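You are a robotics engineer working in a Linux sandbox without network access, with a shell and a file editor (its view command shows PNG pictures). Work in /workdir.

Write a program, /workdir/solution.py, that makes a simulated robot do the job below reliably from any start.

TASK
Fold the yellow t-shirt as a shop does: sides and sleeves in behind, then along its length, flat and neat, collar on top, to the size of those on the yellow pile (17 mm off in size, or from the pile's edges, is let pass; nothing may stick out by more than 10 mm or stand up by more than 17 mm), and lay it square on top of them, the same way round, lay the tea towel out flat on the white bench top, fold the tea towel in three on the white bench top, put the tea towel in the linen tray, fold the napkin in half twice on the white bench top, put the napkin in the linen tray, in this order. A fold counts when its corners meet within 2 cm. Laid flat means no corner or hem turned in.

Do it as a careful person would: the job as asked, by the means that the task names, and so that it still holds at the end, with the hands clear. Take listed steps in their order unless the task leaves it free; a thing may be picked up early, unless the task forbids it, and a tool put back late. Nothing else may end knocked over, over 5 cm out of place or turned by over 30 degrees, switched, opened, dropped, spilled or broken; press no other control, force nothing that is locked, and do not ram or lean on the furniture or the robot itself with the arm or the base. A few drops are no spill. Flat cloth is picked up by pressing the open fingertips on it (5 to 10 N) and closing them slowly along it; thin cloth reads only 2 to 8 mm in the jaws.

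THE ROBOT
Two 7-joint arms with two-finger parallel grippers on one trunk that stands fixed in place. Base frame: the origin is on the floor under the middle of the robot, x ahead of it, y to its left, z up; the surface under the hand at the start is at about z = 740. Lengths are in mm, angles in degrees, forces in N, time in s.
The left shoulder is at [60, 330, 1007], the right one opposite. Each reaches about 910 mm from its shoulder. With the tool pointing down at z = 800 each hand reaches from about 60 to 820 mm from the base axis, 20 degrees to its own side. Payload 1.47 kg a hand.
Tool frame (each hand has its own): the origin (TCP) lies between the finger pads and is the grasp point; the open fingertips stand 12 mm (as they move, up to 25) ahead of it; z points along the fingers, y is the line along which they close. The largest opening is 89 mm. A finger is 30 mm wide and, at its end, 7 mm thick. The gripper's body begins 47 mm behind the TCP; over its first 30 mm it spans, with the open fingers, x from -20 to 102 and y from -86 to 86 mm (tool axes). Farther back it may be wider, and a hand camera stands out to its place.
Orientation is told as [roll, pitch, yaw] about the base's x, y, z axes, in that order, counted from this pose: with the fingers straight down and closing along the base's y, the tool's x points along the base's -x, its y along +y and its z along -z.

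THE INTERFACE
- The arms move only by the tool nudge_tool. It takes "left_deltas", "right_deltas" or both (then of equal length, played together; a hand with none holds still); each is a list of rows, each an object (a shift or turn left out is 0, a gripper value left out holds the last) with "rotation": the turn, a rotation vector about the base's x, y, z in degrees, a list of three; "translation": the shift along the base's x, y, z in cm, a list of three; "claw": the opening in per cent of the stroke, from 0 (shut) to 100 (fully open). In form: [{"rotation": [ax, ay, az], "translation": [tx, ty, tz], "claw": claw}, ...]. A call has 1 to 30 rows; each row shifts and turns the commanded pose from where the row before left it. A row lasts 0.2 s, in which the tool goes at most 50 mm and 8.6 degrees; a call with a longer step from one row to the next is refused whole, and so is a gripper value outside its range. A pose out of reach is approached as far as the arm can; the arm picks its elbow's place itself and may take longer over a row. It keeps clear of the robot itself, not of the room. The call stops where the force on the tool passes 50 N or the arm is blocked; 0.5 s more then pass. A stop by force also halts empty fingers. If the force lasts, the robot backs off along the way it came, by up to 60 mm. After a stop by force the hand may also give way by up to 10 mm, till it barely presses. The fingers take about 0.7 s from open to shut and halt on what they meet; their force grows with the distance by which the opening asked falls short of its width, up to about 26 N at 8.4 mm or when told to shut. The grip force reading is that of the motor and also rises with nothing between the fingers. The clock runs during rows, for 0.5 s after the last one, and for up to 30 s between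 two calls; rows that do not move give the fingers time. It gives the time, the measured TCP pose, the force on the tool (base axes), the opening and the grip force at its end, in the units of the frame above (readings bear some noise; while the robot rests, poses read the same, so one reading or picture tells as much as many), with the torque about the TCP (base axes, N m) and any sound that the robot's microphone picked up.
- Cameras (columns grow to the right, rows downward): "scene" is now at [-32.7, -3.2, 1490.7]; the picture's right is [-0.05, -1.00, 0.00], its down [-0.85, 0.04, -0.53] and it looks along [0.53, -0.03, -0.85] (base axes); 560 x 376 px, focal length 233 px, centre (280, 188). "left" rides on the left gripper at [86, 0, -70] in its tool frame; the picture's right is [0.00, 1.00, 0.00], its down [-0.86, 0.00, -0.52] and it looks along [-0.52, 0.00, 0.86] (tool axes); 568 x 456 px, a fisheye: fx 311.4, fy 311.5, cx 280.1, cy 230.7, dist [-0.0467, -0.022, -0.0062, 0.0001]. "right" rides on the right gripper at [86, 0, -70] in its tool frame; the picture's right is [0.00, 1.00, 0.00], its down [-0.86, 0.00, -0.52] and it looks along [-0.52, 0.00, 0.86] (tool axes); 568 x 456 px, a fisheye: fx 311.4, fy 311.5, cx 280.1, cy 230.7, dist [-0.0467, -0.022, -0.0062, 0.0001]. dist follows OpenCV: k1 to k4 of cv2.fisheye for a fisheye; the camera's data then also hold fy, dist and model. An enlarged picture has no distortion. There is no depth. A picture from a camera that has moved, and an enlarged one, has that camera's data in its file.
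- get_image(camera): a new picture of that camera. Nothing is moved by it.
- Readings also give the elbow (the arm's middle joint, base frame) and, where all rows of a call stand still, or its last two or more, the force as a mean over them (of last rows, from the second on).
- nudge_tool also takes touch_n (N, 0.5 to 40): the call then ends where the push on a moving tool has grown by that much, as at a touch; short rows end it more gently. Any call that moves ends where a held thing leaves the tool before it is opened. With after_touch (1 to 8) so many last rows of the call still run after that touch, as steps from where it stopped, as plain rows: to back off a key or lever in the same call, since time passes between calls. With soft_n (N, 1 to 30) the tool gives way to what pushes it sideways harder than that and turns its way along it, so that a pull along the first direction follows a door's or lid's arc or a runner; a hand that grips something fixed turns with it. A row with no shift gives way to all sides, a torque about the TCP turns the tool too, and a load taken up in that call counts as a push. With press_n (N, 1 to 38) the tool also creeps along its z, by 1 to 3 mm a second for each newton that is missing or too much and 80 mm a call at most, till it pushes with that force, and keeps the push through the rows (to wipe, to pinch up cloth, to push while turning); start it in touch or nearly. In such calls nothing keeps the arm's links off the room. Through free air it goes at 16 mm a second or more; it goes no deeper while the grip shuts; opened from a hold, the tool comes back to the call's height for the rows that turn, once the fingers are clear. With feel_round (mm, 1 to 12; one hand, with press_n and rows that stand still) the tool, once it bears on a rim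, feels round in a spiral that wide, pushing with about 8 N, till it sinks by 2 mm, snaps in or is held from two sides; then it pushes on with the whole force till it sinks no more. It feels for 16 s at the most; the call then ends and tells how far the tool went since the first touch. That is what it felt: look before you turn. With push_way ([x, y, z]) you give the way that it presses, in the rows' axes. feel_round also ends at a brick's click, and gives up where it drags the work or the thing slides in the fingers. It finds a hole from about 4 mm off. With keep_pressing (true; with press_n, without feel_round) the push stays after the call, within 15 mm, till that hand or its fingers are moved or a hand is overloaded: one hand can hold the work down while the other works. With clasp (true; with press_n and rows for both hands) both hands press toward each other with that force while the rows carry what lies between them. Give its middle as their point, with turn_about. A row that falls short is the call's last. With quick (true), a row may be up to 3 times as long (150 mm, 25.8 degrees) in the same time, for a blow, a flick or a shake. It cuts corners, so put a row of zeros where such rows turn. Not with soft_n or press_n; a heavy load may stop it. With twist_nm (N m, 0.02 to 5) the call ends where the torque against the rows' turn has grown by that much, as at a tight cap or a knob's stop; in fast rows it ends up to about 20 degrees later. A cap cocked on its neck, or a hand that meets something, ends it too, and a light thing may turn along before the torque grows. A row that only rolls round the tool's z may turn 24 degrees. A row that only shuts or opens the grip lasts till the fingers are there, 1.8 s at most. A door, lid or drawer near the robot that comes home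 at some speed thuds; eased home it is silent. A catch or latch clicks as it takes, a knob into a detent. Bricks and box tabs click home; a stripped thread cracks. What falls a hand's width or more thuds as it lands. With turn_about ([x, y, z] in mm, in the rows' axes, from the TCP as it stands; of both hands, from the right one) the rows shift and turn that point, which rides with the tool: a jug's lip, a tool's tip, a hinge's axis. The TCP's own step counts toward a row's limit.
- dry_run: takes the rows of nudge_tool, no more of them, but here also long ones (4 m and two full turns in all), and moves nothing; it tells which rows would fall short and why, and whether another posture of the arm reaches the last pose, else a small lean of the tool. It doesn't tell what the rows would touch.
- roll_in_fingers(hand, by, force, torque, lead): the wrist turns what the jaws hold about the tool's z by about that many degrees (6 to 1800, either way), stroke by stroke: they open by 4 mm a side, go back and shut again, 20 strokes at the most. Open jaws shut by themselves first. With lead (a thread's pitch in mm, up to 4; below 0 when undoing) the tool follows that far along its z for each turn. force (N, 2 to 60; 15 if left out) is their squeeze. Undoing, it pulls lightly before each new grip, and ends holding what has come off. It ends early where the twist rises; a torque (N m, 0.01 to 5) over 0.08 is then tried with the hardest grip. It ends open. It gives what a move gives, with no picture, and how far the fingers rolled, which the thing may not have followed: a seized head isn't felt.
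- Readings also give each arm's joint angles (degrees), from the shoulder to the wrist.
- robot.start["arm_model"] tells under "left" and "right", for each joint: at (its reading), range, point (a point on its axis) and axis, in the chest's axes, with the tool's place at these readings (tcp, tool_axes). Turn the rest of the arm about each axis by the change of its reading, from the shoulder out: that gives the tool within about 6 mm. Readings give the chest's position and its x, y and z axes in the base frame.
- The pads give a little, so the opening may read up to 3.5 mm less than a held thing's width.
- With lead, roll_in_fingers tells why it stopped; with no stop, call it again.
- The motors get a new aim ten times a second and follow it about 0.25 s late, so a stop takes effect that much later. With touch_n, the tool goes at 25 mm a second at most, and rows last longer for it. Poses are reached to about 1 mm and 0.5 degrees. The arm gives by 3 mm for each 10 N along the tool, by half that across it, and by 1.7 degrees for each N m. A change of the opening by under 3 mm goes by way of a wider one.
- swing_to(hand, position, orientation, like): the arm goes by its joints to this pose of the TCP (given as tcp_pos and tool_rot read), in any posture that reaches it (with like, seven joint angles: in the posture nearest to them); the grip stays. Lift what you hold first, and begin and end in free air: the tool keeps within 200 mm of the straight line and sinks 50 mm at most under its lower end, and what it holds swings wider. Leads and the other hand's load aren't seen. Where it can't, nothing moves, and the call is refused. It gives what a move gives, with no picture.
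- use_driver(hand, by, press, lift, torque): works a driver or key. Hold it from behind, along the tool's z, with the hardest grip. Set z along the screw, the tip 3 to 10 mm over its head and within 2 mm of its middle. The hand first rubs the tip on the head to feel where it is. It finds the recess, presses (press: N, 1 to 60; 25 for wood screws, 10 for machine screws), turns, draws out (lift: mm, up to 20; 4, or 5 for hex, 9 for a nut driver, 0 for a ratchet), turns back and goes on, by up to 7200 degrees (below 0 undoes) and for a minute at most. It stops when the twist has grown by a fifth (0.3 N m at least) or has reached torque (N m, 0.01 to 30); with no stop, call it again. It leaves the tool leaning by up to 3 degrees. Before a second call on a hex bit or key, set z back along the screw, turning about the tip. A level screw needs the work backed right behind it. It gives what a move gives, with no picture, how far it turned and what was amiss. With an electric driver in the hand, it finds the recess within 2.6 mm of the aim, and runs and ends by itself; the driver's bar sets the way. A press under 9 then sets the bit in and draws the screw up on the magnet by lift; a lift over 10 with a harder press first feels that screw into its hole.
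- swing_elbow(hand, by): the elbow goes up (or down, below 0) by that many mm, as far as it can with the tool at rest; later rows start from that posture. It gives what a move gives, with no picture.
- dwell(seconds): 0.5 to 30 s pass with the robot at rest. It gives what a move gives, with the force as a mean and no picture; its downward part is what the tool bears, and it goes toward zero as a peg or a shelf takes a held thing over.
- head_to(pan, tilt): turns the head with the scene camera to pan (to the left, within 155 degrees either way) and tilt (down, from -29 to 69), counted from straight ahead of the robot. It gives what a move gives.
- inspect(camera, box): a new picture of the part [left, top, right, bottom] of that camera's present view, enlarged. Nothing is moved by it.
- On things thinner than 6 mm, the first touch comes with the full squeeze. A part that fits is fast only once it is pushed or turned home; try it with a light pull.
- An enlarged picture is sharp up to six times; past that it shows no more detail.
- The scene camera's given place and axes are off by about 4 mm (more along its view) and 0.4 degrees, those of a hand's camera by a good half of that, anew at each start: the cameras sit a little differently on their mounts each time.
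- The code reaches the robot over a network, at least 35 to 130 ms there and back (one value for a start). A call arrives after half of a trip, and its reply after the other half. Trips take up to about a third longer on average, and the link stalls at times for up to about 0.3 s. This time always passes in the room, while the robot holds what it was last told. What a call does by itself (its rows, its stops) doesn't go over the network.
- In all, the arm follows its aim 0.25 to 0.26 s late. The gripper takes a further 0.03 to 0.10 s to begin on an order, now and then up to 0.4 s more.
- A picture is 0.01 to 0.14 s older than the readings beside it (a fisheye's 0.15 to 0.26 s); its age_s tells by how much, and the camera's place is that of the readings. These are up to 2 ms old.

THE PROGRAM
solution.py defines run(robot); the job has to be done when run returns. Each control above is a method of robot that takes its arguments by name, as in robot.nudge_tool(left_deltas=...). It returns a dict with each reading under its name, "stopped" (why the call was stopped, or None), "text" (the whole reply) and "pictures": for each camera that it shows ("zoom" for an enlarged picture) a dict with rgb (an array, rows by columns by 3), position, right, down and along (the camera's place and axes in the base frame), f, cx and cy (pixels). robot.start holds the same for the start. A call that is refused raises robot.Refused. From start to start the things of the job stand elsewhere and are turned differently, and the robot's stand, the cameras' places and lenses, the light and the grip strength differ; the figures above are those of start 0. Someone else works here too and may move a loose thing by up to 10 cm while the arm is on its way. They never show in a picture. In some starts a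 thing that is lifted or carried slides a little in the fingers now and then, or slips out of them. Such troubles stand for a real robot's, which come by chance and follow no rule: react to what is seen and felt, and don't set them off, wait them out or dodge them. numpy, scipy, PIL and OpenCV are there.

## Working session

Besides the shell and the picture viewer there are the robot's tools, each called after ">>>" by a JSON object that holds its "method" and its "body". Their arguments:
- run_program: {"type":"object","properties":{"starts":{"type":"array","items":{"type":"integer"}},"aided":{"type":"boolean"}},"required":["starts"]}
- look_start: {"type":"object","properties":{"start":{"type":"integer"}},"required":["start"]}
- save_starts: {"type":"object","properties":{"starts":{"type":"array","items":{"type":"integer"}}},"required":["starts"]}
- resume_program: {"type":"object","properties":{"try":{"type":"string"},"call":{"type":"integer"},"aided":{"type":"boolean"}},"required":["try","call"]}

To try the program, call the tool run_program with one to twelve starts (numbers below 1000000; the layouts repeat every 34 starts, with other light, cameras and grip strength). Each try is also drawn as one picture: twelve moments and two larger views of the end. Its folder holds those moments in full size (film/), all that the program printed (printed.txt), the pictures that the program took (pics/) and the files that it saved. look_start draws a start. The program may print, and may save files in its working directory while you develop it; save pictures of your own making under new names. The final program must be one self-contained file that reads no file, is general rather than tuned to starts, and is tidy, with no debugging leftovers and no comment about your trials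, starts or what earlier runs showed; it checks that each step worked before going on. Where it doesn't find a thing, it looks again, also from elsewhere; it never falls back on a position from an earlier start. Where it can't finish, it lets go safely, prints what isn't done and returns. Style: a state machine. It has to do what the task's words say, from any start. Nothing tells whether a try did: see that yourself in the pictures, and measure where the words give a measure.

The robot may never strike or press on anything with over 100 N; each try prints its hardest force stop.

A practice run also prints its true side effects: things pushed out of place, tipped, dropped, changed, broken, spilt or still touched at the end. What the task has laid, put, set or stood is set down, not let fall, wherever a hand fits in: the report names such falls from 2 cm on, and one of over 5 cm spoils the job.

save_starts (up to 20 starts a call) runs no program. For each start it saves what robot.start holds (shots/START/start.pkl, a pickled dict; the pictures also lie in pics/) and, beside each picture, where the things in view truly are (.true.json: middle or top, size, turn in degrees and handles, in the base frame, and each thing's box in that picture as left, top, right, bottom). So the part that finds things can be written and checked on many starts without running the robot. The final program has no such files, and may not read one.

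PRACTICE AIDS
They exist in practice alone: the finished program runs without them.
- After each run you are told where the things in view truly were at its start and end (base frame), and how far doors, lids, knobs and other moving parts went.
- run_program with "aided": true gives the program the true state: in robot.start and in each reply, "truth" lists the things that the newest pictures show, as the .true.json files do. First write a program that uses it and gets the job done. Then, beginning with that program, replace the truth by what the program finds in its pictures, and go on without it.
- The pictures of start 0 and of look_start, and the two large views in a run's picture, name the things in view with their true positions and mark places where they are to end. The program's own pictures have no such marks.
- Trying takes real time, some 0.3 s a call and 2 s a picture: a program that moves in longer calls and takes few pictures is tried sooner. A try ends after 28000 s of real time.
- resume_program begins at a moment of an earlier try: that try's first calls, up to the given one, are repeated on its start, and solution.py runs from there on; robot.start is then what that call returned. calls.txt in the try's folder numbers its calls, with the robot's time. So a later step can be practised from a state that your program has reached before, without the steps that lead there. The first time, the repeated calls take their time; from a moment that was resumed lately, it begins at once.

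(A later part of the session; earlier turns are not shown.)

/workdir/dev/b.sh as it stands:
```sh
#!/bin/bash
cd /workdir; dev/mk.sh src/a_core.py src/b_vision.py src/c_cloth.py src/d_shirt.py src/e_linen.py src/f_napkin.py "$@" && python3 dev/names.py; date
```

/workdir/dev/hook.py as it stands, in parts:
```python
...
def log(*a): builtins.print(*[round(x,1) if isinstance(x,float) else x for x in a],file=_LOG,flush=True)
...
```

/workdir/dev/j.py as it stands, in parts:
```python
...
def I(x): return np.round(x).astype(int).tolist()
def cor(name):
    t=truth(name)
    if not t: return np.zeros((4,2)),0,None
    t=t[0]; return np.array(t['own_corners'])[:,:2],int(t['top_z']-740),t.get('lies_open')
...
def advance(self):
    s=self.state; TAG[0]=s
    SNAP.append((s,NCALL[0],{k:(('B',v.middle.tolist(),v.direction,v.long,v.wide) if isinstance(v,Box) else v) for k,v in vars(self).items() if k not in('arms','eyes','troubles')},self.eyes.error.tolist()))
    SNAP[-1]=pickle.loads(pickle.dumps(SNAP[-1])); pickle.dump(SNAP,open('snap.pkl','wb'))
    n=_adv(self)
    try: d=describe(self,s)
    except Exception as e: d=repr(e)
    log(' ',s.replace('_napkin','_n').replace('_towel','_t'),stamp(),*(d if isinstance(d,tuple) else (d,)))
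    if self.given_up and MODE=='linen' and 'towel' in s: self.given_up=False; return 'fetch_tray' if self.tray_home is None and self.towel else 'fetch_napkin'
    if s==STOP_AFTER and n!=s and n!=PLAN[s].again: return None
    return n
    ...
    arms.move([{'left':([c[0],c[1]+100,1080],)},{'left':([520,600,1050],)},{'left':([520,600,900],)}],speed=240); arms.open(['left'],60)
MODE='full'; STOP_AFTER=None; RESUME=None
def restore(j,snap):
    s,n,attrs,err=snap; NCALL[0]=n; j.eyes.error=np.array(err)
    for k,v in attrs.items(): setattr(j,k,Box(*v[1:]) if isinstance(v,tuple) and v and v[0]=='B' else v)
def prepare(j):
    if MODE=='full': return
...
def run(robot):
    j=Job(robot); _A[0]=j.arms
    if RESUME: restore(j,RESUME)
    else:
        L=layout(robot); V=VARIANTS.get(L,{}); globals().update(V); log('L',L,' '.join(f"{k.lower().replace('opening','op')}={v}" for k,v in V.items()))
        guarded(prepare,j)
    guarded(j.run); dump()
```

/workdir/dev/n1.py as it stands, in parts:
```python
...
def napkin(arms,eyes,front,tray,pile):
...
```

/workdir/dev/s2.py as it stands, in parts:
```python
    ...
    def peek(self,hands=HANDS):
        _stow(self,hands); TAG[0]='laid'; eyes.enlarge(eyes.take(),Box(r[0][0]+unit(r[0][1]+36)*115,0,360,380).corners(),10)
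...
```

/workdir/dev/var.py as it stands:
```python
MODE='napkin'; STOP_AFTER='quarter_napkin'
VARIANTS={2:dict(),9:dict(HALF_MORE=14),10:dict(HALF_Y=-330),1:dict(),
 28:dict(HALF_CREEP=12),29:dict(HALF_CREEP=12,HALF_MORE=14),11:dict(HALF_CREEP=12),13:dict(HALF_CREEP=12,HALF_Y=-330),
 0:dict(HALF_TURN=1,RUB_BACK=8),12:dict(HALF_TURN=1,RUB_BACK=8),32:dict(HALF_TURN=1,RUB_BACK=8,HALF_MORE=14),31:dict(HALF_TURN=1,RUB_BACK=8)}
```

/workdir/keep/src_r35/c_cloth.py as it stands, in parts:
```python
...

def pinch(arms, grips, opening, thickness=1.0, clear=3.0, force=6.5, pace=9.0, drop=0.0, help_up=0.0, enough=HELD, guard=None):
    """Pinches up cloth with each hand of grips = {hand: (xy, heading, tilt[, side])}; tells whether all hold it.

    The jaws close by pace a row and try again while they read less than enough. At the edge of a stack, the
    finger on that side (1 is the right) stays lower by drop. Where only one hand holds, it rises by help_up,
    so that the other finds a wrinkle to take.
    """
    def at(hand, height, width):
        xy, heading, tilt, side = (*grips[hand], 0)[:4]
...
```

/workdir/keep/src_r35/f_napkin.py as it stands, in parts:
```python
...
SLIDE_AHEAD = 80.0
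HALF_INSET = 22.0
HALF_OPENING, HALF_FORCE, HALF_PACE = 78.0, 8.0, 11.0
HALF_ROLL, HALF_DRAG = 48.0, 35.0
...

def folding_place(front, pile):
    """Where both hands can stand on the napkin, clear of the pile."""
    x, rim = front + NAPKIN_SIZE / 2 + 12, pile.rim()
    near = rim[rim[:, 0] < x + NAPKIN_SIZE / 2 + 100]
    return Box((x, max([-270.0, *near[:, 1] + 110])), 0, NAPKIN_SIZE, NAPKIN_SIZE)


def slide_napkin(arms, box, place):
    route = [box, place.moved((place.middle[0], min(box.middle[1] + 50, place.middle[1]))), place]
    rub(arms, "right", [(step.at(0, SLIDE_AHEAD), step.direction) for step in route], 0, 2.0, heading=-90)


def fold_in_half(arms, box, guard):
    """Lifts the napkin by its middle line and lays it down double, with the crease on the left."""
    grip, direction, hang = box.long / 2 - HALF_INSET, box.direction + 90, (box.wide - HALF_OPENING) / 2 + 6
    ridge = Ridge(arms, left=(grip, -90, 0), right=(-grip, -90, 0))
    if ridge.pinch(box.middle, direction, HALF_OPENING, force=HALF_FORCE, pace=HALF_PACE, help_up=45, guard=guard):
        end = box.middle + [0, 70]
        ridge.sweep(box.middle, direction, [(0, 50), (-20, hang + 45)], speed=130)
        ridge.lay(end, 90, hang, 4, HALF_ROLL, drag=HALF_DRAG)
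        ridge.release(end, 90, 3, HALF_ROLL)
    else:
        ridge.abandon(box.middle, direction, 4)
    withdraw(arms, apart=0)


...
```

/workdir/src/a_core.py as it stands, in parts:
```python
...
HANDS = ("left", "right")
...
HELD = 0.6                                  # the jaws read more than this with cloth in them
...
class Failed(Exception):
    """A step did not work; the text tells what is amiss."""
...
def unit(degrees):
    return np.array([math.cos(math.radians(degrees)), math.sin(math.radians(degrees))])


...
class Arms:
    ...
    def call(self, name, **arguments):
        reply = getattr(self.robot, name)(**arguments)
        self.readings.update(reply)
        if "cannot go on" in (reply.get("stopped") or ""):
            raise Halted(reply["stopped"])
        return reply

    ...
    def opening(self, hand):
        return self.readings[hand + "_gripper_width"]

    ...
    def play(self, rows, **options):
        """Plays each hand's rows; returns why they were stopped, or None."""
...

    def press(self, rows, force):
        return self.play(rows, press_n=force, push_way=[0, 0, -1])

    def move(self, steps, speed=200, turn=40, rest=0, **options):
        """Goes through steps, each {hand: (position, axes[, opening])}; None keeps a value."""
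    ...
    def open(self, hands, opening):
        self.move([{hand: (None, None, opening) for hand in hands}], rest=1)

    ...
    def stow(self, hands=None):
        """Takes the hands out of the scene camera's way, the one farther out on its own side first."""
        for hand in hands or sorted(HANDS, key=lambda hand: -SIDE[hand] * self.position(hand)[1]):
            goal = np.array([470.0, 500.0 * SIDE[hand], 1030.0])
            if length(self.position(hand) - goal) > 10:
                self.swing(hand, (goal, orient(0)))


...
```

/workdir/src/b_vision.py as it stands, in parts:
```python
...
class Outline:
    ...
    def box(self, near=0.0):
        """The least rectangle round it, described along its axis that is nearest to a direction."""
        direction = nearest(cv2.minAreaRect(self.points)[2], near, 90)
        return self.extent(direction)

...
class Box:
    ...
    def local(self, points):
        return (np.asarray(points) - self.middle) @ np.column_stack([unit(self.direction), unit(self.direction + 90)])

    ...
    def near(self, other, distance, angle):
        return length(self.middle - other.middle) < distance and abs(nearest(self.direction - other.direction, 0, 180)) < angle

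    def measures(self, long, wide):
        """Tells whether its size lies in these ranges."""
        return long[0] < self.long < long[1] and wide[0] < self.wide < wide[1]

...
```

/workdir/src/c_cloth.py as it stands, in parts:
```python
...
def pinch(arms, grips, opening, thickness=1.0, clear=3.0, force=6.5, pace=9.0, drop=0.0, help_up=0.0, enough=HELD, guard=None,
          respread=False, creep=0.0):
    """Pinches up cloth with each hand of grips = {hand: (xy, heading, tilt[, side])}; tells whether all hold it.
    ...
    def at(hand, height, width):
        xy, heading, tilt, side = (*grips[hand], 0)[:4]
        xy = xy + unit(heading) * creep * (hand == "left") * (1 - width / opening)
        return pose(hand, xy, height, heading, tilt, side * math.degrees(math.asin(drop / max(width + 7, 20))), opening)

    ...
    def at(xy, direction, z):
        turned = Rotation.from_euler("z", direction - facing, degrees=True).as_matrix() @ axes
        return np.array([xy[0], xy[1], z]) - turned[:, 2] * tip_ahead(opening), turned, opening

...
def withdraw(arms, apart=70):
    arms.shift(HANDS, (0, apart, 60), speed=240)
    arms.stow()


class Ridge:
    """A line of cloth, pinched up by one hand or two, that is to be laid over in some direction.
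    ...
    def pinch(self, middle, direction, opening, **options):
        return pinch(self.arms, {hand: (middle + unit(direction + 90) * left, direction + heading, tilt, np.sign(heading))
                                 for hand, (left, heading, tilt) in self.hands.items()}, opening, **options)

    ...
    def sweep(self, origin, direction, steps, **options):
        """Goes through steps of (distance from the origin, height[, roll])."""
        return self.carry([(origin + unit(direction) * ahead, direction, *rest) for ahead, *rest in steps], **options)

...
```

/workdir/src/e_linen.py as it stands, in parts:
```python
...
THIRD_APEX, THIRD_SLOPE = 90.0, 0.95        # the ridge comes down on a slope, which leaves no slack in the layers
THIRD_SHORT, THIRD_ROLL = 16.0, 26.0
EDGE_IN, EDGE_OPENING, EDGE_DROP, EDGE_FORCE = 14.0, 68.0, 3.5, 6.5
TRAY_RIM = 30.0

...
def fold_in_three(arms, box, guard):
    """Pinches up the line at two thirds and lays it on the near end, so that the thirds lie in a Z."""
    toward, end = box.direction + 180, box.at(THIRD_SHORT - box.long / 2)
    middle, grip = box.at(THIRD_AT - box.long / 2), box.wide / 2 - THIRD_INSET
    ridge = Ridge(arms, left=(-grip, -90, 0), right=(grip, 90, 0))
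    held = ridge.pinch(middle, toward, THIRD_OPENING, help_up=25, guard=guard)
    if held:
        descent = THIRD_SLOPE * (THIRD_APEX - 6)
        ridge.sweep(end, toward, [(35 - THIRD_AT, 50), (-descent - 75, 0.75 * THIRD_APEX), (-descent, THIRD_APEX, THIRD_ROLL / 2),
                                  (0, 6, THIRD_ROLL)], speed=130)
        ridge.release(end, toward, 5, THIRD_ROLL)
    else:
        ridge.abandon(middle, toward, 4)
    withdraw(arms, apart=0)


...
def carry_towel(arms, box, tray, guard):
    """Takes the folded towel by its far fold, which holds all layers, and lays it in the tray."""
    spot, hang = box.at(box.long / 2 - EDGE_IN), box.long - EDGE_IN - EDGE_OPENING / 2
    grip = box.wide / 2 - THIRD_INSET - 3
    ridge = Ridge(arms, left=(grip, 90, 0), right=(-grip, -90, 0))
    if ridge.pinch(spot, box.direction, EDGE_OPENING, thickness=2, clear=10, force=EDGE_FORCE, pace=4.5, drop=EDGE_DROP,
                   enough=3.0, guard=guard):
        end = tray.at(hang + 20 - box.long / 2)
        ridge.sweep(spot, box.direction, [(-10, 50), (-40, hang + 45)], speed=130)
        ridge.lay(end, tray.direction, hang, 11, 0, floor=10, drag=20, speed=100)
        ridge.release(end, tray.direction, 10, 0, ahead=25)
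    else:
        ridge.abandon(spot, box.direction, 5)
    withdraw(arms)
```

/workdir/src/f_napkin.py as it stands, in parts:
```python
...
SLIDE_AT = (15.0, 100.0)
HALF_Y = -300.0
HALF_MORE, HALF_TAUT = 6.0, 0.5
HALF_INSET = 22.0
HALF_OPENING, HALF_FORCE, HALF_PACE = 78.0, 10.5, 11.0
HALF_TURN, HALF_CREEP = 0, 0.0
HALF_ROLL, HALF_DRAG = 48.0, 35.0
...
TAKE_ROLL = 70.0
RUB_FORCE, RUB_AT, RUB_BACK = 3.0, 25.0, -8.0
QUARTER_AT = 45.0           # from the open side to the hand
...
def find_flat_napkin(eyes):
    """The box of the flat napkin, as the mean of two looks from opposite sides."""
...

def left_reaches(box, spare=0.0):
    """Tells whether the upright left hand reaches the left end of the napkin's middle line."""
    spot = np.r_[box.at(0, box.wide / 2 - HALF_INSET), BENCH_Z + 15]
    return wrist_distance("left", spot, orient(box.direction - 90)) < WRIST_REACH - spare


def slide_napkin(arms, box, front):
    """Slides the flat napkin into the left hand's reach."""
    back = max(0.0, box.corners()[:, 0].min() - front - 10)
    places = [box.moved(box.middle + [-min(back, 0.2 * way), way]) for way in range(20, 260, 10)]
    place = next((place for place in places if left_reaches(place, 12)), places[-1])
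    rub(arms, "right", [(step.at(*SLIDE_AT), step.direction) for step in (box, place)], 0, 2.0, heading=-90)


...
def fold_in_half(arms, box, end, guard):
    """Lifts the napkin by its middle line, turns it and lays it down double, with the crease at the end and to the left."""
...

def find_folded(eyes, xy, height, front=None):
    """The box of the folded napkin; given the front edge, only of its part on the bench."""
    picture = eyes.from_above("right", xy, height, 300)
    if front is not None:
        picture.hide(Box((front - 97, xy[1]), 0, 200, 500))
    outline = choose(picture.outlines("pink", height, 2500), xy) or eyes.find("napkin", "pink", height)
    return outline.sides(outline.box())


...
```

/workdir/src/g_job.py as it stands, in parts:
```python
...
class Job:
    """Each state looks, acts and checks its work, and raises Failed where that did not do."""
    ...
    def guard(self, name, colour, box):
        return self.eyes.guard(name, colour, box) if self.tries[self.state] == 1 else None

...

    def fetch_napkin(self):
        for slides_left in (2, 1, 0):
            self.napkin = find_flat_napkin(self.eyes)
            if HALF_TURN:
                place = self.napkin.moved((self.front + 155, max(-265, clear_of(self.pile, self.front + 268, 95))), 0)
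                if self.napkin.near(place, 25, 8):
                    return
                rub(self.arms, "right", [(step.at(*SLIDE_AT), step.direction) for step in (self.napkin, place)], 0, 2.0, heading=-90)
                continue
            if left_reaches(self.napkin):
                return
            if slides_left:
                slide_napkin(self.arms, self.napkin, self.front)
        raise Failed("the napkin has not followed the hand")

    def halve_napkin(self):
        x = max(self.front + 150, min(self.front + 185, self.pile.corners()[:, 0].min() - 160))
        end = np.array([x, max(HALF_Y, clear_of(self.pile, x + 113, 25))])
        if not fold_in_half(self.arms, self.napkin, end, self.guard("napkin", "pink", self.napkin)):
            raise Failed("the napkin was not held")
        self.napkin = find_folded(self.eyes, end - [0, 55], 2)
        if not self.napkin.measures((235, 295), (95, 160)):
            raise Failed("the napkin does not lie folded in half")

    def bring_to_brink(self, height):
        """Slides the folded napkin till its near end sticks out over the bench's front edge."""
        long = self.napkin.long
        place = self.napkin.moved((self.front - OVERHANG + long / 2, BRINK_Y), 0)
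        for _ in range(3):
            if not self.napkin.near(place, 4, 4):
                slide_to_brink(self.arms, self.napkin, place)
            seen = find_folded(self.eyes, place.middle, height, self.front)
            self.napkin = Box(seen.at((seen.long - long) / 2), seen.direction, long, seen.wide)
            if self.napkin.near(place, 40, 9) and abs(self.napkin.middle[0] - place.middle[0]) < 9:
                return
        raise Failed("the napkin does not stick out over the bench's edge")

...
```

```bash
cd /workdir; cp -r src keep/src_r39; python3 - <<'EOF'
import re
def sub(f,a,b,n=1):
    s=open(f).read(); assert s.count(a)>=1,(f,a); open(f,'w').write(s.replace(a,b) if n==0 else s.replace(a,b,n))
sub('src/a_core.py','''    def press(self, rows, force):
        return self.play(rows, press_n=force, push_way=[0, 0, -1])

''','')
s=open('keep/src_r35/c_cloth.py').read()
s=s.replace("drop=0.0, help_up=0.0, enough=HELD, guard=None):","drop=0.0, creep=0.0, help_up=0.0, enough=HELD,\n          guard=None):")
s=s.replace('''        xy, heading, tilt, side = (*grips[hand], 0)[:4]
''','''        xy, heading, tilt, side = (*grips[hand], 0)[:4]
        xy = xy + unit(heading + 90 * side) * creep * (1 - width / opening)
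''')
open('src/c_cloth.py','w').write(s)
s=open('src/f_napkin.py').read()
s=s.replace('''HALF_Y = -300.0
HALF_MORE, HALF_TAUT = 6.0, 0.5
''','')
s=s.replace("78.0, 10.5, 11.0\nHALF_TURN, HALF_CREEP = 0, 0.0","78.0, 8.0, 11.0").replace("3.0, 25.0, -8.0","3.0, 25.0, 8.0")
o=open('keep/src_r35/f_napkin.py').read()
old=o[o.index('def folding_place'):o.index('def find_folded')].replace("step.at(0, SLIDE_AHEAD)","step.at(*SLIDE_AT)")
s=s[:s.index('def left_reaches')]+old+s[s.index('def find_folded'):]
open('src/f_napkin.py','w').write(s)
s=open('src/g_job.py').read()
s=s[:s.index('    def fetch_napkin')]+'''    def fetch_napkin(self):
        place = folding_place(self.front, self.pile)
        for slides_left in (2, 1, 0):
            self.napkin = find_flat_napkin(self.eyes)
            if self.napkin.near(place, 30, 10):
                return
            if slides_left:
                slide_napkin(self.arms, self.napkin, place)
        raise Failed("the napkin has not followed the hand")

    def halve_napkin(self):
        fold_in_half(self.arms, self.napkin, self.guard("napkin", "pink", self.napkin))
        self.napkin = find_folded(self.eyes, self.napkin.middle + [0, 20], 2)
        if not self.napkin.measures((235, 295), (70, 160)):
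            raise Failed("the napkin does not lie folded in half")

'''+s[s.index('    def bring_to_brink'):]
open('src/g_job.py','w').write(s)
sub('src/f_napkin.py','''def fold_in_half(arms, box, guard):
''','''def fold_in_half(arms, box, guard):
''')
sub('src/f_napkin.py','''    if ridge.pinch(box.middle, direction, HALF_OPENING''','''    arms.stow()
    if ridge.pinch(box.middle, direction, HALF_OPENING''')
sub('src/f_napkin.py','''    arms.stow()
    if ridge.pinch''','''    if ridge.pinch''')
sub('src/g_job.py','''    def halve_napkin(self):
''','''    def halve_napkin(self):
        self.arms.stow()
''')
sub('src/e_linen.py','THIRD_SHORT, THIRD_ROLL = 16.0, 26.0\n','THIRD_SHORT, THIRD_ROLL = 16.0, 26.0\nTHIRD_RELEASE, THIRD_AHEAD = 24.0, 25.0\n')
sub('src/e_linen.py','ridge.release(end, toward, 5, THIRD_ROLL)','ridge.release(end, toward, 5, THIRD_ROLL, opening=THIRD_RELEASE, ahead=THIRD_AHEAD)')
sub('src/e_linen.py','EDGE_IN, EDGE_OPENING, EDGE_DROP, EDGE_FORCE = 14.0, 68.0, 3.5, 6.5','EDGE_IN, EDGE_OPENING, EDGE_DROP, EDGE_FORCE, EDGE_CREEP = 14.0, 68.0, 3.5, 6.5, 0.0')
sub('src/e_linen.py','enough=3.0, guard=guard):\n        end = tray.at(hang + 20 - box.long / 2)\n        ridge.sweep(spot, box.direction, [(-10, 50), (-40, hang + 45)], speed=130)','creep=EDGE_CREEP, enough=3.0, guard=guard):\n        end = tray.at(hang + 20 - box.long / 2)\n        ridge.sweep(spot, box.direction, [(-10 - EDGE_CREEP, 50), (-40 - EDGE_CREEP, hang + 45)], speed=130)')
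s=open('dev/j.py').read()
s=s.replace("MODE='full'; STOP_AFTER","""def peek(tag):
    s=TAG[0]; name='napkin' if 'napkin' in s else 'tea towel'
    TAG[0]=s+'_'+tag; _A[0].call('get_image',camera='scene'); TAG[0]=s
    j=JOB[0]; b=j.napkin if name=='napkin' else j.towel
    if s=='stow_towel' and tag=='laid' or s=='stow_napkin': b=j.tray
    c,top,_=cor(name); log('    ',tag,I(b.local(c)),top,[_A[0].opening(h) for h in HANDS])
_rel=Ridge.release
def release(self,*a,**k):
    if TAG[0] in PEEK: peek('laid')
    _rel(self,*a,**k)
Ridge.release=release
_rp=Ridge.pinch
def rpinch(self,*a,**k):
    r=_rp(self,*a,**k)
    if TAG[0] in PEEK and 'towel' in TAG[0]: peek('pinched')
    return r
Ridge.pinch=rpinch
JOB=[None]; PEEK=('fold_towel','stow_towel','quarter_napkin','halve_napkin')
MODE='full'; STOP_AFTER""")
s=s.replace("j=Job(robot); _A[0]=j.arms","j=JOB[0]=Job(robot); _A[0]=j.arms")
s=s.replace("if self.given_up and MODE=='linen' and 'towel' in s","if self.given_up and 'towel' in s")
open('dev/j.py','w').write(s)
open('dev/var.py','w').write('''MODE='full'
A=dict(EDGE_IN=8,EDGE_OPENING=50); B=dict(A,EDGE_CREEP=20); C=dict(EDGE_IN=14,EDGE_OPENING=62,EDGE_CREEP=26)
R=[dict(THIRD_RELEASE=50),dict(THIRD_RELEASE=50,THIRD_AHEAD=8),dict(THIRD_RELEASE=36,THIRD_AHEAD=0),dict()]
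VARIANTS={L:{**[A,B,C][i%3],**R[i%4]} for i,L in enumerate([0,1,4,6,7,9,13,18,21,24,28,31])}
''')
EOF
dev/b.sh src/g_job.py dev/hook.py dev/j.py dev/var.py; sed -n 1,70p src/f_napkin.py | sed -n 3,62p; cat dev/t8.py | head -40
```

```text
built
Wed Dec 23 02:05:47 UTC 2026
NAPKIN_SIZE = 270.0
SLIDE_AT = (15.0, 100.0)
HALF_INSET = 22.0
HALF_OPENING, HALF_FORCE, HALF_PACE = 78.0, 8.0, 11.0
HALF_ROLL, HALF_DRAG = 48.0, 35.0
BRINK_Y = -595.0            # here the robot's plate leaves the bench's front edge free
OVERHANG = 23.0
TIP_GAP = 1.0               # between the fingertips and the front edge
TAKE_ROLL = 70.0
RUB_FORCE, RUB_AT, RUB_BACK = 3.0, 25.0, 8.0
QUARTER_AT = 45.0           # from the open side to the hand
QUARTER_APEX, QUARTER_ROLL, QUARTER_SHORT = 95.0, 35.0, -1.0
CREASE_ROLL, CREASE_DRAG, CREASE_ASIDE = 40.0, 55.0, 30.0


def find_flat_napkin(eyes):
    """The box of the flat napkin, as the mean of two looks from opposite sides."""
    rough = eyes.find("napkin", "pink")
    outlines = [choose(eyes.from_above("right", rough.middle, 0, 400, heading).outlines("pink"), rough.middle) or rough
                for heading in (90, -90)]
    boxes = [outline.sides(outline.box()) for outline in outlines]
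    boxes = [box for box in boxes if box.measures(*[(NAPKIN_SIZE - 9, NAPKIN_SIZE + 9)] * 2)] or boxes
    return boxes[0].toward(boxes[-1], 0.5)


def folding_place(front, pile):
    """Where both hands can stand on the napkin, clear of the pile."""
    x, rim = front + NAPKIN_SIZE / 2 + 12, pile.rim()
    near = rim[rim[:, 0] < x + NAPKIN_SIZE / 2 + 100]
    return Box((x, max([-270.0, *near[:, 1] + 110])), 0, NAPKIN_SIZE, NAPKIN_SIZE)


def slide_napkin(arms, box, place):
    route = [box, place.moved((place.middle[0], min(box.middle[1] + 50, place.middle[1]))), place]
    rub(arms, "right", [(step.at(*SLIDE_AT), step.direction) for step in route], 0, 2.0, heading=-90)


def fold_in_half(arms, box, guard):
    """Lifts the napkin by its middle line and lays it down double, with the crease on the left."""
    grip, direction, hang = box.long / 2 - HALF_INSET, box.direction + 90, (box.wide - HALF_OPENING) / 2 + 6
    ridge = Ridge(arms, left=(grip, -90, 0), right=(-grip, -90, 0))
    if ridge.pinch(box.middle, direction, HALF_OPENING, force=HALF_FORCE, pace=HALF_PACE, help_up=45, guard=guard):
        end = box.middle + [0, 70]
        ridge.sweep(box.middle, direction, [(0, 50), (-20, hang + 45)], speed=130)
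        ridge.lay(end, 90, hang, 4, HALF_ROLL, drag=HALF_DRAG)
        ridge.release(end, 90, 3, HALF_ROLL)
    else:
        ridge.abandon(box.middle, direction, 4)
    withdraw(arms, apart=0)


def find_folded(eyes, xy, height, front=None):
    """The box of the folded napkin; given the front edge, only of its part on the bench."""
    picture = eyes.from_above("right", xy, height, 300)
    if front is not None:
        picture.hide(Box((front - 97, xy[1]), 0, 200, 500))
    outline = choose(picture.outlines("pink", height, 2500), xy) or eyes.find("napkin", "pink", height)
    return outline.sides(outline.box())


import sys,pickle; sys.path.insert(0,'/workdir/dev')
from mock import Mock
exec(''.join(open(f'/workdir/src/{n}.py').read() for n in('a_core','b_vision','c_cloth','d_shirt','e_linen','f_napkin')))
for HALF_Y in (-260,-300,-340):
  for front,p in ((187,Box((388,-344),17,270,270)),(187,Box((370,-380),-17,270,270)),(287,Box((454,-336),-13,270,270))):
    m=Mock(globals()); a=Arms(m); print(front,left_reaches(p))
    end=np.array([front+185,HALF_Y]); fold_in_half(a,p,end,None); b=Box(end-[0,55],0,270,110); e=b.moved((front-23+135,BRINK_Y)); slide_to_brink(a,b,e)
    fold_over(a,e,front)
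  P=Ridge(a,left=(113,-90,0)).poses(end-[0,147],90,160,48)['left']; print(P[0].round(),roll_pitch_yaw(P[1]).round(),roll_pitch_yaw(orient(0,0,-48)).round())
slide_napkin(a,Box((380,-545),-13,270,270),187); print(a.position('right'))
```

>>> {"method": "run_program", "body": {"starts": [0,1,4,6,7,9,13,18,21,24,28,31], "aided": true}}

```text
start 0: the program ran to its end; ended at 612 s after 321 calls; force stops 0; side effects: none; picture: runs/040_start0/film.png
truly, at the start (base frame, mm): yellow t-shirt middle [456.0, 120.0, 742.0], its own corners (two of the hem, then the upper outer ends) [[225.0, 287.0, 742.0], [225.0, -46.0, 742.0], [571.0, -132.0, 743.0], [571.0, 372.0, 743.0]], the middle of its top edge [659.0, 120.0, 742.0], 100% lying open; tea towel middle [357.0, 483.0, 758.0], its own corners [[300.0, 550.0, 741.0], [388.0, 618.0, 752.0], [407.0, 367.0, 741.0], [280.0, 355.0, 741.0]], 28% lying open; white bench top top [565.0, 120.0, 740.0], turned 90.0 degrees; tray top [602.0, 702.0, 745.0], turned -95.0 degrees; napkin middle [387.0, -344.0, 740.0], its own corners [[219.0, -254.0, 740.0], [298.0, -513.0, 740.0], [555.0, -432.0, 740.0], [478.0, -177.0, 740.0]], 100% lying open; linen tray middle [602.0, 702.0, 755.0], turned -95.0 degrees; folded yellow t-shirt middle [632.0, -317.0, 771.0], turned -88.0 degrees; folded yellow t-shirt middle [637.0, -310.0, 750.0], turned -91.0 degrees
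truly, at the end (base frame, mm): yellow t-shirt middle [640.0, -315.0, 794.0], its own corners (two of the hem, then the upper outer ends) [[730.0, -250.0, 788.0], [725.0, -370.0, 786.0], [707.0, -287.0, 796.0], [692.0, -334.0, 789.0]], the middle of its top edge [757.0, -318.0, 783.0], 30% lying open; tea towel middle [616.0, 697.0, 748.0], its own corners [[514.0, 562.0, 752.0], [559.0, 855.0, 746.0], [704.0, 830.0, 749.0], [665.0, 555.0, 747.0]], 36% lying open; white bench top top [565.0, 120.0, 740.0], turned 90.0 degrees; tray top [599.0, 700.0, 745.0], turned -96.0 degrees; napkin middle [590.0, 661.0, 752.0], its own corners [[633.0, 717.0, 756.0], [644.0, 682.0, 759.0], [663.0, 694.0, 766.0], [649.0, 707.0, 749.0]], 17% lying open; folded yellow t-shirt middle [657.0, -317.0, 771.0], turned -88.0 degrees; linen tray middle [599.0, 700.0, 755.0], turned -96.0 degrees; folded yellow t-shirt middle [663.0, -310.0, 750.0], turned -91.0 degrees
All steps are done.

start 1: the program ran to its end; ended at 601 s after 337 calls; force stops 0; side effects: none; picture: runs/040_start1/film.png
truly, at the start (base frame, mm): yellow t-shirt middle [456.0, -30.0, 742.0], its own corners (two of the hem, then the upper outer ends) [[225.0, 137.0, 742.0], [225.0, -196.0, 742.0], [571.0, -282.0, 743.0], [571.0, 223.0, 743.0]], the middle of its top edge [659.0, -30.0, 742.0], 100% lying open; tea towel middle [357.0, 333.0, 758.0], its own corners [[300.0, 400.0, 741.0], [387.0, 468.0, 752.0], [407.0, 217.0, 741.0], [280.0, 205.0, 741.0]], 28% lying open; white bench top top [565.0, -30.0, 740.0], turned 90.0 degrees; tray top [652.0, 369.0, 745.0], turned -4.0 degrees; napkin middle [384.0, -475.0, 740.0], its own corners [[239.0, -351.0, 740.0], [260.0,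 -620.0, 740.0], [529.0, -599.0, 740.0], [508.0, -330.0, 740.0]], 100% lying open; linen tray middle [652.0, 369.0, 755.0], turned -4.0 degrees
truly, at the end (base frame, mm): yellow t-shirt middle [762.0, -316.0, 795.0], its own corners (two of the hem, then the upper outer ends) [[821.0, -209.0, 790.0], [866.0, -352.0, 789.0], [815.0, -283.0, 800.0], [808.0, -307.0, 786.0]], the middle of its top edge [869.0, -272.0, 783.0], 31% lying open; tea towel middle [666.0, 388.0, 747.0], its own corners [[808.0, 298.0, 753.0], [515.0, 293.0, 746.0], [527.0, 469.0, 746.0], [810.0, 459.0, 747.0]], 41% lying open; white bench top top [565.0, -30.0, 740.0], turned 90.0 degrees; tray top [653.0, 372.0, 745.0], turned -4.0 degrees; napkin middle [691.0, 366.0, 755.0], its own corners [[628.0, 427.0, 749.0], [630.0, 428.0, 748.0], [639.0, 429.0, 749.0], [642.0, 426.0, 748.0]], 22% lying open; linen tray middle [653.0, 372.0, 755.0], turned -4.0 degrees; folded yellow t-shirt middle [777.0, -317.0, 771.0], turned -68.0 degrees; folded yellow t-shirt middle [766.0, -313.0, 750.0], turned -70.0 degrees
All steps are done.

start 4: the program ran to its end; ended at 663 s after 388 calls; force stops 0; side effects: ew tray was pushed out of place; picture: runs/040_start4/film.png
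truly, at the start (base frame, mm): yellow t-shirt middle [506.0, -30.0, 742.0], its own corners (two of the hem, then the upper outer ends) [[275.0, 137.0, 742.0], [275.0, -196.0, 742.0], [621.0, -282.0, 743.0], [621.0, 223.0, 743.0]], the middle of its top edge [709.0, -30.0, 742.0], 100% lying open; tea towel middle [407.0, 333.0, 758.0], its own corners [[350.0, 400.0, 741.0], [437.0, 468.0, 752.0], [457.0, 217.0, 741.0], [330.0, 205.0, 741.0]], 28% lying open; white bench top top [615.0, -30.0, 740.0], turned 90.0 degrees; tray top [683.0, 450.0, 745.0], turned -74.0 degrees; napkin middle [413.0, -451.0, 740.0], its own corners [[283.0, -311.0, 740.0], [273.0, -581.0, 740.0], [543.0, -591.0, 740.0], [553.0, -321.0, 740.0]], 100% lying open; folded yellow t-shirt middle [828.0, -337.0, 771.0], turned -99.0 degrees; folded yellow t-shirt middle [834.0, -332.0, 750.0], turned -101.0 degrees
truly, at the end (base frame, mm): yellow t-shirt middle [830.0, -341.0, 794.0], its own corners (two of the hem, then the upper outer ends) [[921.0, -321.0, 796.0], [894.0, -406.0, 784.0], [886.0, -336.0, 793.0], [884.0, -342.0, 788.0]], the middle of its top edge [945.0, -359.0, 778.0], 31% lying open; tea towel middle [648.0, 69.0, 757.0], its own corners [[495.0, 28.0, 751.0], [614.0, 208.0, 748.0], [750.0, 183.0, 748.0], [754.0, -97.0, 746.0]], 41% lying open; white bench top top [615.0, -30.0, 740.0], turned 90.0 degrees; tray top [670.0, 40.0, 745.0], turned -90.0 degrees; napkin middle [666.0, 4.0, 763.0], its own corners [[727.0, 34.0, 762.0], [716.0, 54.0, 750.0], [728.0, 72.0, 749.0], [710.0, 70.0, 757.0]], 20% lying open
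Trying to put the tray back: the linen tray is not in sight.
Trying to put the tray back: the linen tray is not in sight.
Trying to put the tray back: the linen tray is not in sight.
Not done: put the tray back.
Not neat: the tea towel hangs over the tray's rim.
Not neat: the tea towel's folds have shifted.

start 6: the program ran to its end; ended at 693 s after 392 calls; force stops 0; side effects: ew tray was pushed out of place; picture: runs/040_start6/film.png
truly, at the start (base frame, mm): yellow t-shirt middle [506.0, -30.0, 742.0], its own corners (two of the hem, then the upper outer ends) [[275.0, 137.0, 742.0], [275.0, -196.0, 742.0], [621.0, -282.0, 743.0], [621.0, 223.0, 743.0]], the middle of its top edge [709.0, -30.0, 742.0], 100% lying open; tea towel middle [407.0, 333.0, 758.0], its own corners [[350.0, 400.0, 741.0], [437.0, 468.0, 752.0], [457.0, 217.0, 741.0], [330.0, 205.0, 741.0]], 28% lying open; white bench top top [615.0, -30.0, 740.0], turned 90.0 degrees; tray top [765.0, 442.0, 745.0], turned 61.0 degrees; napkin middle [425.0, -462.0, 740.0], its own corners [[277.0, -341.0, 740.0], [305.0, -610.0, 740.0], [573.0, -582.0, 740.0], [546.0, -314.0, 740.0]], 100% lying open
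truly, at the end (base frame, mm): yellow t-shirt middle [800.0, -399.0, 795.0], its own corners (two of the hem, then the upper outer ends) [[875.0, -325.0, 785.0], [864.0, -441.0, 797.0], [869.0, -395.0, 789.0], [858.0, -406.0, 788.0]], the middle of its top edge [920.0, -378.0, 783.0], 30% lying open; tea towel middle [648.0, -12.0, 755.0], its own corners [[629.0, -144.0, 785.0], [508.0, 62.0, 741.0], [752.0, 156.0, 746.0], [760.0, -107.0, 749.0]], 44% lying open; white bench top top [615.0, -30.0, 740.0], turned 90.0 degrees; tray top [678.0, 22.0, 745.0], turned 90.0 degrees; napkin middle [664.0, -5.0, 765.0], its own corners [[715.0, 56.0, 747.0], [720.0, 58.0, 747.0], [721.0, 53.0, 747.0], [716.0, 52.0, 746.0]], 22% lying open; folded yellow t-shirt middle [814.0, -397.0, 771.0], turned -78.0 degrees
Trying to put the tray back: the tray is not back in its place.
Trying to put the tray back: the linen tray is not in sight.
Trying to put the tray back: the linen tray is not in sight.
Not done: put the tray back.
Not neat: the tea towel hangs over the tray's rim.
Not neat: the tea towel's folds have shifted.

start 7: the program ran to its end; ended at 596 s after 327 calls; force stops 0; side effects: none; picture: runs/040_start7/film.png
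truly, at the start (base frame, mm): yellow t-shirt middle [456.0, 70.0, 742.0], its own corners (two of the hem, then the upper outer ends) [[225.0, 237.0, 742.0], [225.0, -96.0, 742.0], [571.0, -182.0, 743.0], [571.0, 322.0, 743.0]], the middle of its top edge [659.0, 70.0, 742.0], 100% lying open; tea towel middle [357.0, 433.0, 758.0], its own corners [[300.0, 500.0, 741.0], [388.0, 568.0, 752.0], [407.0, 317.0, 741.0], [280.0, 305.0, 741.0]], 28% lying open; white bench top top [565.0, 70.0, 740.0], turned 90.0 degrees; tray top [726.0, 598.0, 745.0], turned 84.0 degrees; napkin middle [359.0, -361.0, 740.0], its own corners [[248.0, -206.0, 740.0], [204.0, -472.0, 740.0], [470.0, -516.0, 740.0], [514.0, -250.0, 740.0]], 100% lying open
truly, at the end (base frame, mm): yellow t-shirt middle [637.0, -371.0, 796.0], its own corners (two of the hem, then the upper outer ends) [[717.0, -301.0, 783.0], [710.0, -430.0, 785.0], [708.0, -350.0, 798.0], [678.0, -375.0, 786.0]], the middle of its top edge [755.0, -356.0, 783.0], 29% lying open; tea towel middle [739.0, 595.0, 748.0], its own corners [[655.0, 450.0, 747.0], [667.0, 742.0, 746.0], [814.0, 734.0, 751.0], [800.0, 451.0, 748.0]], 35% lying open; white bench top top [565.0, 70.0, 740.0], turned 90.0 degrees; tray top [725.0, 599.0, 745.0], turned 85.0 degrees; napkin middle [713.0, 566.0, 752.0], its own corners [[774.0, 622.0, 751.0], [776.0, 625.0, 751.0], [781.0, 621.0, 751.0], [759.0, 617.0, 748.0]], 22% lying open; folded yellow t-shirt middle [661.0, -356.0, 771.0], turned -82.0 degrees; folded yellow t-shirt middle [666.0, -355.0, 750.0], turned -85.0 degrees; linen tray middle [725.0, 599.0, 755.0], turned 85.0 degrees
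All steps are done.
Not neat: the t-shirt and its pile measure 230 by 209 mm.

start 9: the program ran to its end; ended at 617 s after 337 calls; force stops 0; side effects: none; picture: runs/040_start9/film.png
truly, at the start (base frame, mm): yellow t-shirt middle [456.0, 70.0, 742.0], its own corners (two of the hem, then the upper outer ends) [[224.0, 237.0, 742.0], [225.0, -96.0, 742.0], [571.0, -182.0, 743.0], [571.0, 323.0, 743.0]], the middle of its top edge [659.0, 70.0, 742.0], 100% lying open; tea towel middle [357.0, 433.0, 758.0], its own corners [[300.0, 500.0, 741.0], [387.0, 568.0, 752.0], [407.0, 317.0, 741.0], [280.0, 305.0, 741.0]], 28% lying open; white bench top top [565.0, 70.0, 740.0], turned 90.0 degrees; tray top [742.0, 691.0, 745.0], turned 101.0 degrees; napkin middle [345.0, -375.0, 740.0], its own corners [[186.0, -269.0, 740.0], [239.0, -534.0, 740.0], [504.0, -481.0, 740.0], [451.0, -216.0, 740.0]], 100% lying open
truly, at the end (base frame, mm): yellow t-shirt middle [772.0, -264.0, 794.0], its own corners (two of the hem, then the upper outer ends) [[874.0, -213.0, 747.0], [806.0, -332.0, 788.0], [829.0, -291.0, 799.0], [806.0, -309.0, 798.0]], the middle of its top edge [893.0, -292.0, 781.0], 32% lying open; tea towel middle [757.0, 694.0, 749.0], its own corners [[719.0, 528.0, 749.0], [645.0, 815.0, 746.0], [786.0, 858.0, 747.0], [854.0, 582.0, 747.0]], 36% lying open; white bench top top [565.0, 70.0, 740.0], turned 90.0 degrees; tray top [747.0, 698.0, 745.0], turned 101.0 degrees; napkin middle [756.0, 666.0, 755.0], its own corners [[802.0, 730.0, 756.0], [797.0, 733.0, 754.0], [797.0, 742.0, 754.0], [800.0, 738.0, 755.0]], 20% lying open; linen tray middle [747.0, 698.0, 755.0], turned 101.0 degrees
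All steps are done.
Not neat: the t-shirt and its pile measure 232 by 211 mm.

start 13: the program ran to its end; ended at 609 s after 335 calls; force stops 0; side effects: none; picture: runs/040_start13/film.png
truly, at the start (base frame, mm): yellow t-shirt middle [506.0, -30.0, 742.0], its own corners (two of the hem, then the upper outer ends) [[275.0, 137.0, 742.0], [275.0, -196.0, 742.0], [621.0, -282.0, 743.0], [621.0, 222.0, 743.0]], the middle of its top edge [709.0, -30.0, 742.0], 100% lying open; tea towel middle [407.0, 333.0, 758.0], its own corners [[350.0, 400.0, 741.0], [438.0, 468.0, 752.0], [457.0, 217.0, 741.0], [330.0, 205.0, 741.0]], 28% lying open; white bench top top [615.0, -30.0, 740.0], turned 90.0 degrees; tray top [708.0, 449.0, 745.0], turned -87.0 degrees; napkin middle [435.0, -479.0, 740.0], its own corners [[286.0, -359.0, 740.0], [315.0, -628.0, 740.0], [584.0, -599.0, 740.0], [555.0, -330.0, 740.0]], 100% lying open
truly, at the end (base frame, mm): yellow t-shirt middle [695.0, -455.0, 795.0], its own corners (two of the hem, then the upper outer ends) [[789.0, -407.0, 786.0], [749.0, -496.0, 786.0], [762.0, -433.0, 797.0], [744.0, -470.0, 784.0]], the middle of its top edge [815.0, -470.0, 783.0], 31% lying open; tea towel middle [724.0, 451.0, 748.0], its own corners [[648.0, 299.0, 749.0], [643.0, 596.0, 746.0], [790.0, 600.0, 747.0], [796.0, 322.0, 747.0]], 35% lying open; white bench top top [615.0, -30.0, 740.0], turned 90.0 degrees; tray top [709.0, 450.0, 745.0], turned -86.0 degrees; napkin middle [702.0, 417.0, 752.0], its own corners [[755.0, 476.0, 750.0], [751.0, 482.0, 749.0], [761.0, 486.0, 749.0], [758.0, 483.0, 749.0]], 23% lying open; folded yellow t-shirt middle [713.0, -447.0, 771.0], turned -95.0 degrees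; folded yellow t-shirt middle [710.0, -452.0, 750.0], turned -98.0 degrees; linen tray middle [709.0, 450.0, 755.0], turned -86.0 degrees
All steps are done.

start 18: the program ran to its end; ended at 620 s after 343 calls; force stops 0; side effects: none; picture: runs/040_start18/film.png
truly, at the start (base frame, mm): yellow t-shirt middle [456.0, 70.0, 742.0], its own corners (two of the hem, then the upper outer ends) [[224.0, 237.0, 742.0], [225.0, -96.0, 742.0], [571.0, -182.0, 743.0], [571.0, 323.0, 743.0]], the middle of its top edge [659.0, 70.0, 742.0], 100% lying open; tea towel middle [357.0, 433.0, 758.0], its own corners [[300.0, 500.0, 741.0], [387.0, 568.0, 752.0], [407.0, 317.0, 741.0], [280.0, 305.0, 741.0]], 28% lying open; white bench top top [565.0, 70.0, 740.0], turned 90.0 degrees; tray top [827.0, 401.0, 745.0], turned 88.0 degrees; napkin middle [399.0, -359.0, 740.0], its own corners [[246.0, -245.0, 740.0], [285.0, -512.0, 740.0], [552.0, -473.0, 740.0], [513.0, -206.0, 740.0]], 100% lying open
truly, at the end (base frame, mm): yellow t-shirt middle [767.0, -290.0, 795.0], its own corners (two of the hem, then the upper outer ends) [[875.0, -270.0, 783.0], [814.0, -383.0, 787.0], [832.0, -288.0, 803.0], [808.0, -308.0, 797.0]], the middle of its top edge [872.0, -344.0, 783.0], 30% lying open; tea towel middle [846.0, 399.0, 748.0], its own corners [[771.0, 247.0, 752.0], [759.0, 540.0, 746.0], [915.0, 543.0, 754.0], [918.0, 255.0, 746.0]], 36% lying open; white bench top top [565.0, 70.0, 740.0], turned 90.0 degrees; tray top [826.0, 404.0, 745.0], turned 88.0 degrees; napkin middle [815.0, 361.0, 752.0], its own corners [[871.0, 412.0, 753.0], [866.0, 417.0, 752.0], [875.0, 422.0, 754.0], [877.0, 418.0, 754.0]], 21% lying open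; folded yellow t-shirt middle [770.0, -301.0, 771.0], turned -111.0 degrees
All steps are done.

start 21: the program ran to its end; ended at 613 s after 335 calls; force stops 0; side effects: none; picture: runs/040_start21/film.png
truly, at the start (base frame, mm): yellow t-shirt middle [456.0, 20.0, 742.0], its own corners (two of the hem, then the upper outer ends) [[224.0, 187.0, 742.0], [225.0, -146.0, 742.0], [571.0, -232.0, 743.0], [571.0, 273.0, 743.0]], the middle of its top edge [659.0, 20.0, 742.0], 100% lying open; tea towel middle [357.0, 383.0, 758.0], its own corners [[300.0, 450.0, 741.0], [387.0, 518.0, 752.0], [407.0, 267.0, 741.0], [280.0, 255.0, 741.0]], 28% lying open; white bench top top [565.0, 20.0, 740.0], turned 90.0 degrees; tray top [775.0, 510.0, 745.0], turned -96.0 degrees; napkin middle [353.0, -412.0, 740.0], its own corners [[247.0, -253.0, 740.0], [195.0, -518.0, 740.0], [460.0, -570.0, 740.0], [512.0, -305.0, 740.0]], 100% lying open; linen tray middle [775.0, 510.0, 755.0], turned -96.0 degrees
truly, at the end (base frame, mm): yellow t-shirt middle [760.0, -366.0, 794.0], its own corners (two of the hem, then the upper outer ends) [[828.0, -281.0, 786.0], [844.0, -397.0, 789.0], [805.0, -317.0, 798.0], [800.0, -353.0, 786.0]], the middle of its top edge [872.0, -324.0, 783.0], 31% lying open; tea towel middle [790.0, 506.0, 749.0], its own corners [[697.0, 365.0, 749.0], [732.0, 660.0, 746.0], [878.0, 644.0, 751.0], [845.0, 368.0, 777.0]], 35% lying open; white bench top top [565.0, 20.0, 740.0], turned 90.0 degrees; tray top [775.0, 510.0, 745.0], turned -97.0 degrees; napkin middle [769.0, 482.0, 752.0], its own corners [[825.0, 529.0, 754.0], [829.0, 538.0, 755.0], [838.0, 542.0, 756.0], [835.0, 539.0, 755.0]], 22% lying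 open; linen tray middle [775.0, 510.0, 755.0], turned -97.0 degrees; folded yellow t-shirt middle [774.0, -356.0, 771.0], turned -70.0 degrees; folded yellow t-shirt middle [765.0, -353.0, 750.0], turned -72.0 degrees
All steps are done.

start 24: the program ran to its end; ended at 631 s after 345 calls; force stops 0; side effects: none; picture: runs/040_start24/film.png
truly, at the start (base frame, mm): yellow t-shirt middle [456.0, 20.0, 742.0], its own corners (two of the hem, then the upper outer ends) [[225.0, 187.0, 742.0], [225.0, -146.0, 742.0], [571.0, -232.0, 743.0], [571.0, 272.0, 743.0]], the middle of its top edge [659.0, 20.0, 742.0], 100% lying open; tea towel middle [357.0, 383.0, 758.0], its own corners [[300.0, 450.0, 741.0], [388.0, 518.0, 752.0], [407.0, 267.0, 741.0], [280.0, 255.0, 741.0]], 28% lying open; white bench top top [565.0, 20.0, 740.0], turned 90.0 degrees; tray top [723.0, 585.0, 745.0], turned -21.0 degrees; napkin middle [376.0, -420.0, 740.0], its own corners [[218.0, -314.0, 740.0], [270.0, -578.0, 740.0], [534.0, -526.0, 740.0], [482.0, -262.0, 740.0]], 100% lying open; linen tray middle [723.0, 585.0, 755.0], turned -21.0 degrees
truly, at the end (base frame, mm): yellow t-shirt middle [770.0, -331.0, 795.0], its own corners (two of the hem, then the upper outer ends) [[875.0, -303.0, 783.0], [831.0, -403.0, 785.0], [837.0, -299.0, 801.0], [818.0, -342.0, 800.0]], the middle of its top edge [876.0, -374.0, 775.0], 29% lying open; tea towel middle [730.0, 592.0, 748.0], its own corners [[831.0, 461.0, 750.0], [563.0, 584.0, 746.0], [628.0, 723.0, 746.0], [888.0, 613.0, 746.0]], 37% lying open; white bench top top [565.0, 20.0, 740.0], turned 90.0 degrees; tray top [722.0, 585.0, 745.0], turned -22.0 degrees; napkin middle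 [769.0, 558.0, 755.0], its own corners [[749.0, 627.0, 750.0], [739.0, 631.0, 749.0], [745.0, 642.0, 749.0], [732.0, 624.0, 748.0]], 18% lying open; linen tray middle [722.0, 585.0, 755.0], turned -22.0 degrees; folded yellow t-shirt middle [768.0, -321.0, 771.0], turned -111.0 degrees; folded yellow t-shirt middle [766.0, -317.0, 750.0], turned -113.0 degrees
All steps are done.

start 28: the program ran to its end; ended at 600 s after 337 calls; force stops 0; side effects: none; picture: runs/040_start28/film.png
truly, at the start (base frame, mm): yellow t-shirt middle [456.0, 70.0, 742.0], its own corners (two of the hem, then the upper outer ends) [[224.0, 237.0, 742.0], [225.0, -96.0, 742.0], [571.0, -182.0, 743.0], [571.0, 323.0, 743.0]], the middle of its top edge [659.0, 70.0, 742.0], 100% lying open; tea towel middle [357.0, 433.0, 758.0], its own corners [[300.0, 500.0, 741.0], [387.0, 568.0, 752.0], [407.0, 317.0, 741.0], [280.0, 305.0, 741.0]], 28% lying open; white bench top top [565.0, 70.0, 740.0], turned 90.0 degrees; tray top [731.0, 579.0, 745.0], turned -32.0 degrees; napkin middle [370.0, -380.0, 740.0], its own corners [[279.0, -212.0, 740.0], [202.0, -471.0, 740.0], [461.0, -548.0, 740.0], [538.0, -289.0, 740.0]], 100% lying open; linen tray middle [731.0, 579.0, 755.0], turned -32.0 degrees
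truly, at the end (base frame, mm): yellow t-shirt middle [742.0, -227.0, 796.0], its own corners (two of the hem, then the upper outer ends) [[825.0, -166.0, 784.0], [821.0, -272.0, 786.0], [797.0, -172.0, 800.0], [790.0, -219.0, 795.0]], the middle of its top edge [860.0, -227.0, 783.0], 29% lying open; tea towel middle [736.0, 593.0, 748.0], its own corners [[814.0, 445.0, 750.0], [573.0, 615.0, 746.0], [654.0, 735.0, 747.0], [899.0, 587.0, 752.0]], 37% lying open; white bench top top [565.0, 70.0, 740.0], turned 90.0 degrees; tray top [731.0, 577.0, 745.0], turned -32.0 degrees; napkin middle [760.0, 556.0, 755.0], its own corners [[756.0, 635.0, 753.0], [747.0, 638.0, 749.0], [746.0, 647.0, 749.0], [734.0, 622.0, 748.0]], 23% lying open; linen tray middle [731.0, 577.0, 755.0], turned -32.0 degrees
All steps are done.

start 31: the program ran to its end; ended at 611 s after 343 calls; force stops 0; side effects: none; picture: runs/040_start31/film.png
truly, at the start (base frame, mm): yellow t-shirt middle [556.0, 70.0, 742.0], its own corners (two of the hem, then the upper outer ends) [[324.0, 237.0, 742.0], [325.0, -96.0, 742.0], [671.0, -182.0, 743.0], [671.0, 323.0, 743.0]], the middle of its top edge [759.0, 70.0, 742.0], 100% lying open; tea towel middle [457.0, 433.0, 758.0], its own corners [[400.0, 500.0, 741.0], [487.0, 568.0, 752.0], [507.0, 317.0, 741.0], [380.0, 305.0, 741.0]], 28% lying open; white bench top top [665.0, 70.0, 740.0], turned 90.0 degrees; tray top [713.0, 528.0, 745.0], turned -99.0 degrees; napkin middle [474.0, -366.0, 740.0], its own corners [[374.0, -203.0, 740.0], [311.0, -466.0, 740.0], [574.0, -529.0, 740.0], [637.0, -266.0, 740.0]], 100% lying open; linen tray middle [713.0, 528.0, 755.0], turned -99.0 degrees
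truly, at the end (base frame, mm): yellow t-shirt middle [871.0, -223.0, 795.0], its own corners (two of the hem, then the upper outer ends) [[955.0, -155.0, 787.0], [957.0, -279.0, 791.0], [920.0, -176.0, 794.0], [917.0, -222.0, 787.0]], the middle of its top edge [989.0, -217.0, 783.0], 30% lying open; tea towel middle [721.0, 518.0, 748.0], its own corners [[618.0, 393.0, 747.0], [665.0, 681.0, 746.0], [827.0, 632.0, 746.0], [765.0, 356.0, 750.0]], 39% lying open; white bench top top [665.0, 70.0, 740.0], turned 90.0 degrees; tray top [710.0, 526.0, 745.0], turned -100.0 degrees; napkin middle [698.0, 498.0, 756.0], its own corners [[761.0, 539.0, 752.0], [759.0, 548.0, 750.0], [772.0, 550.0, 752.0], [768.0, 544.0, 751.0]], 22% lying open; linen tray middle [710.0, 526.0, 755.0], turned -100.0 degrees
All steps are done.
```

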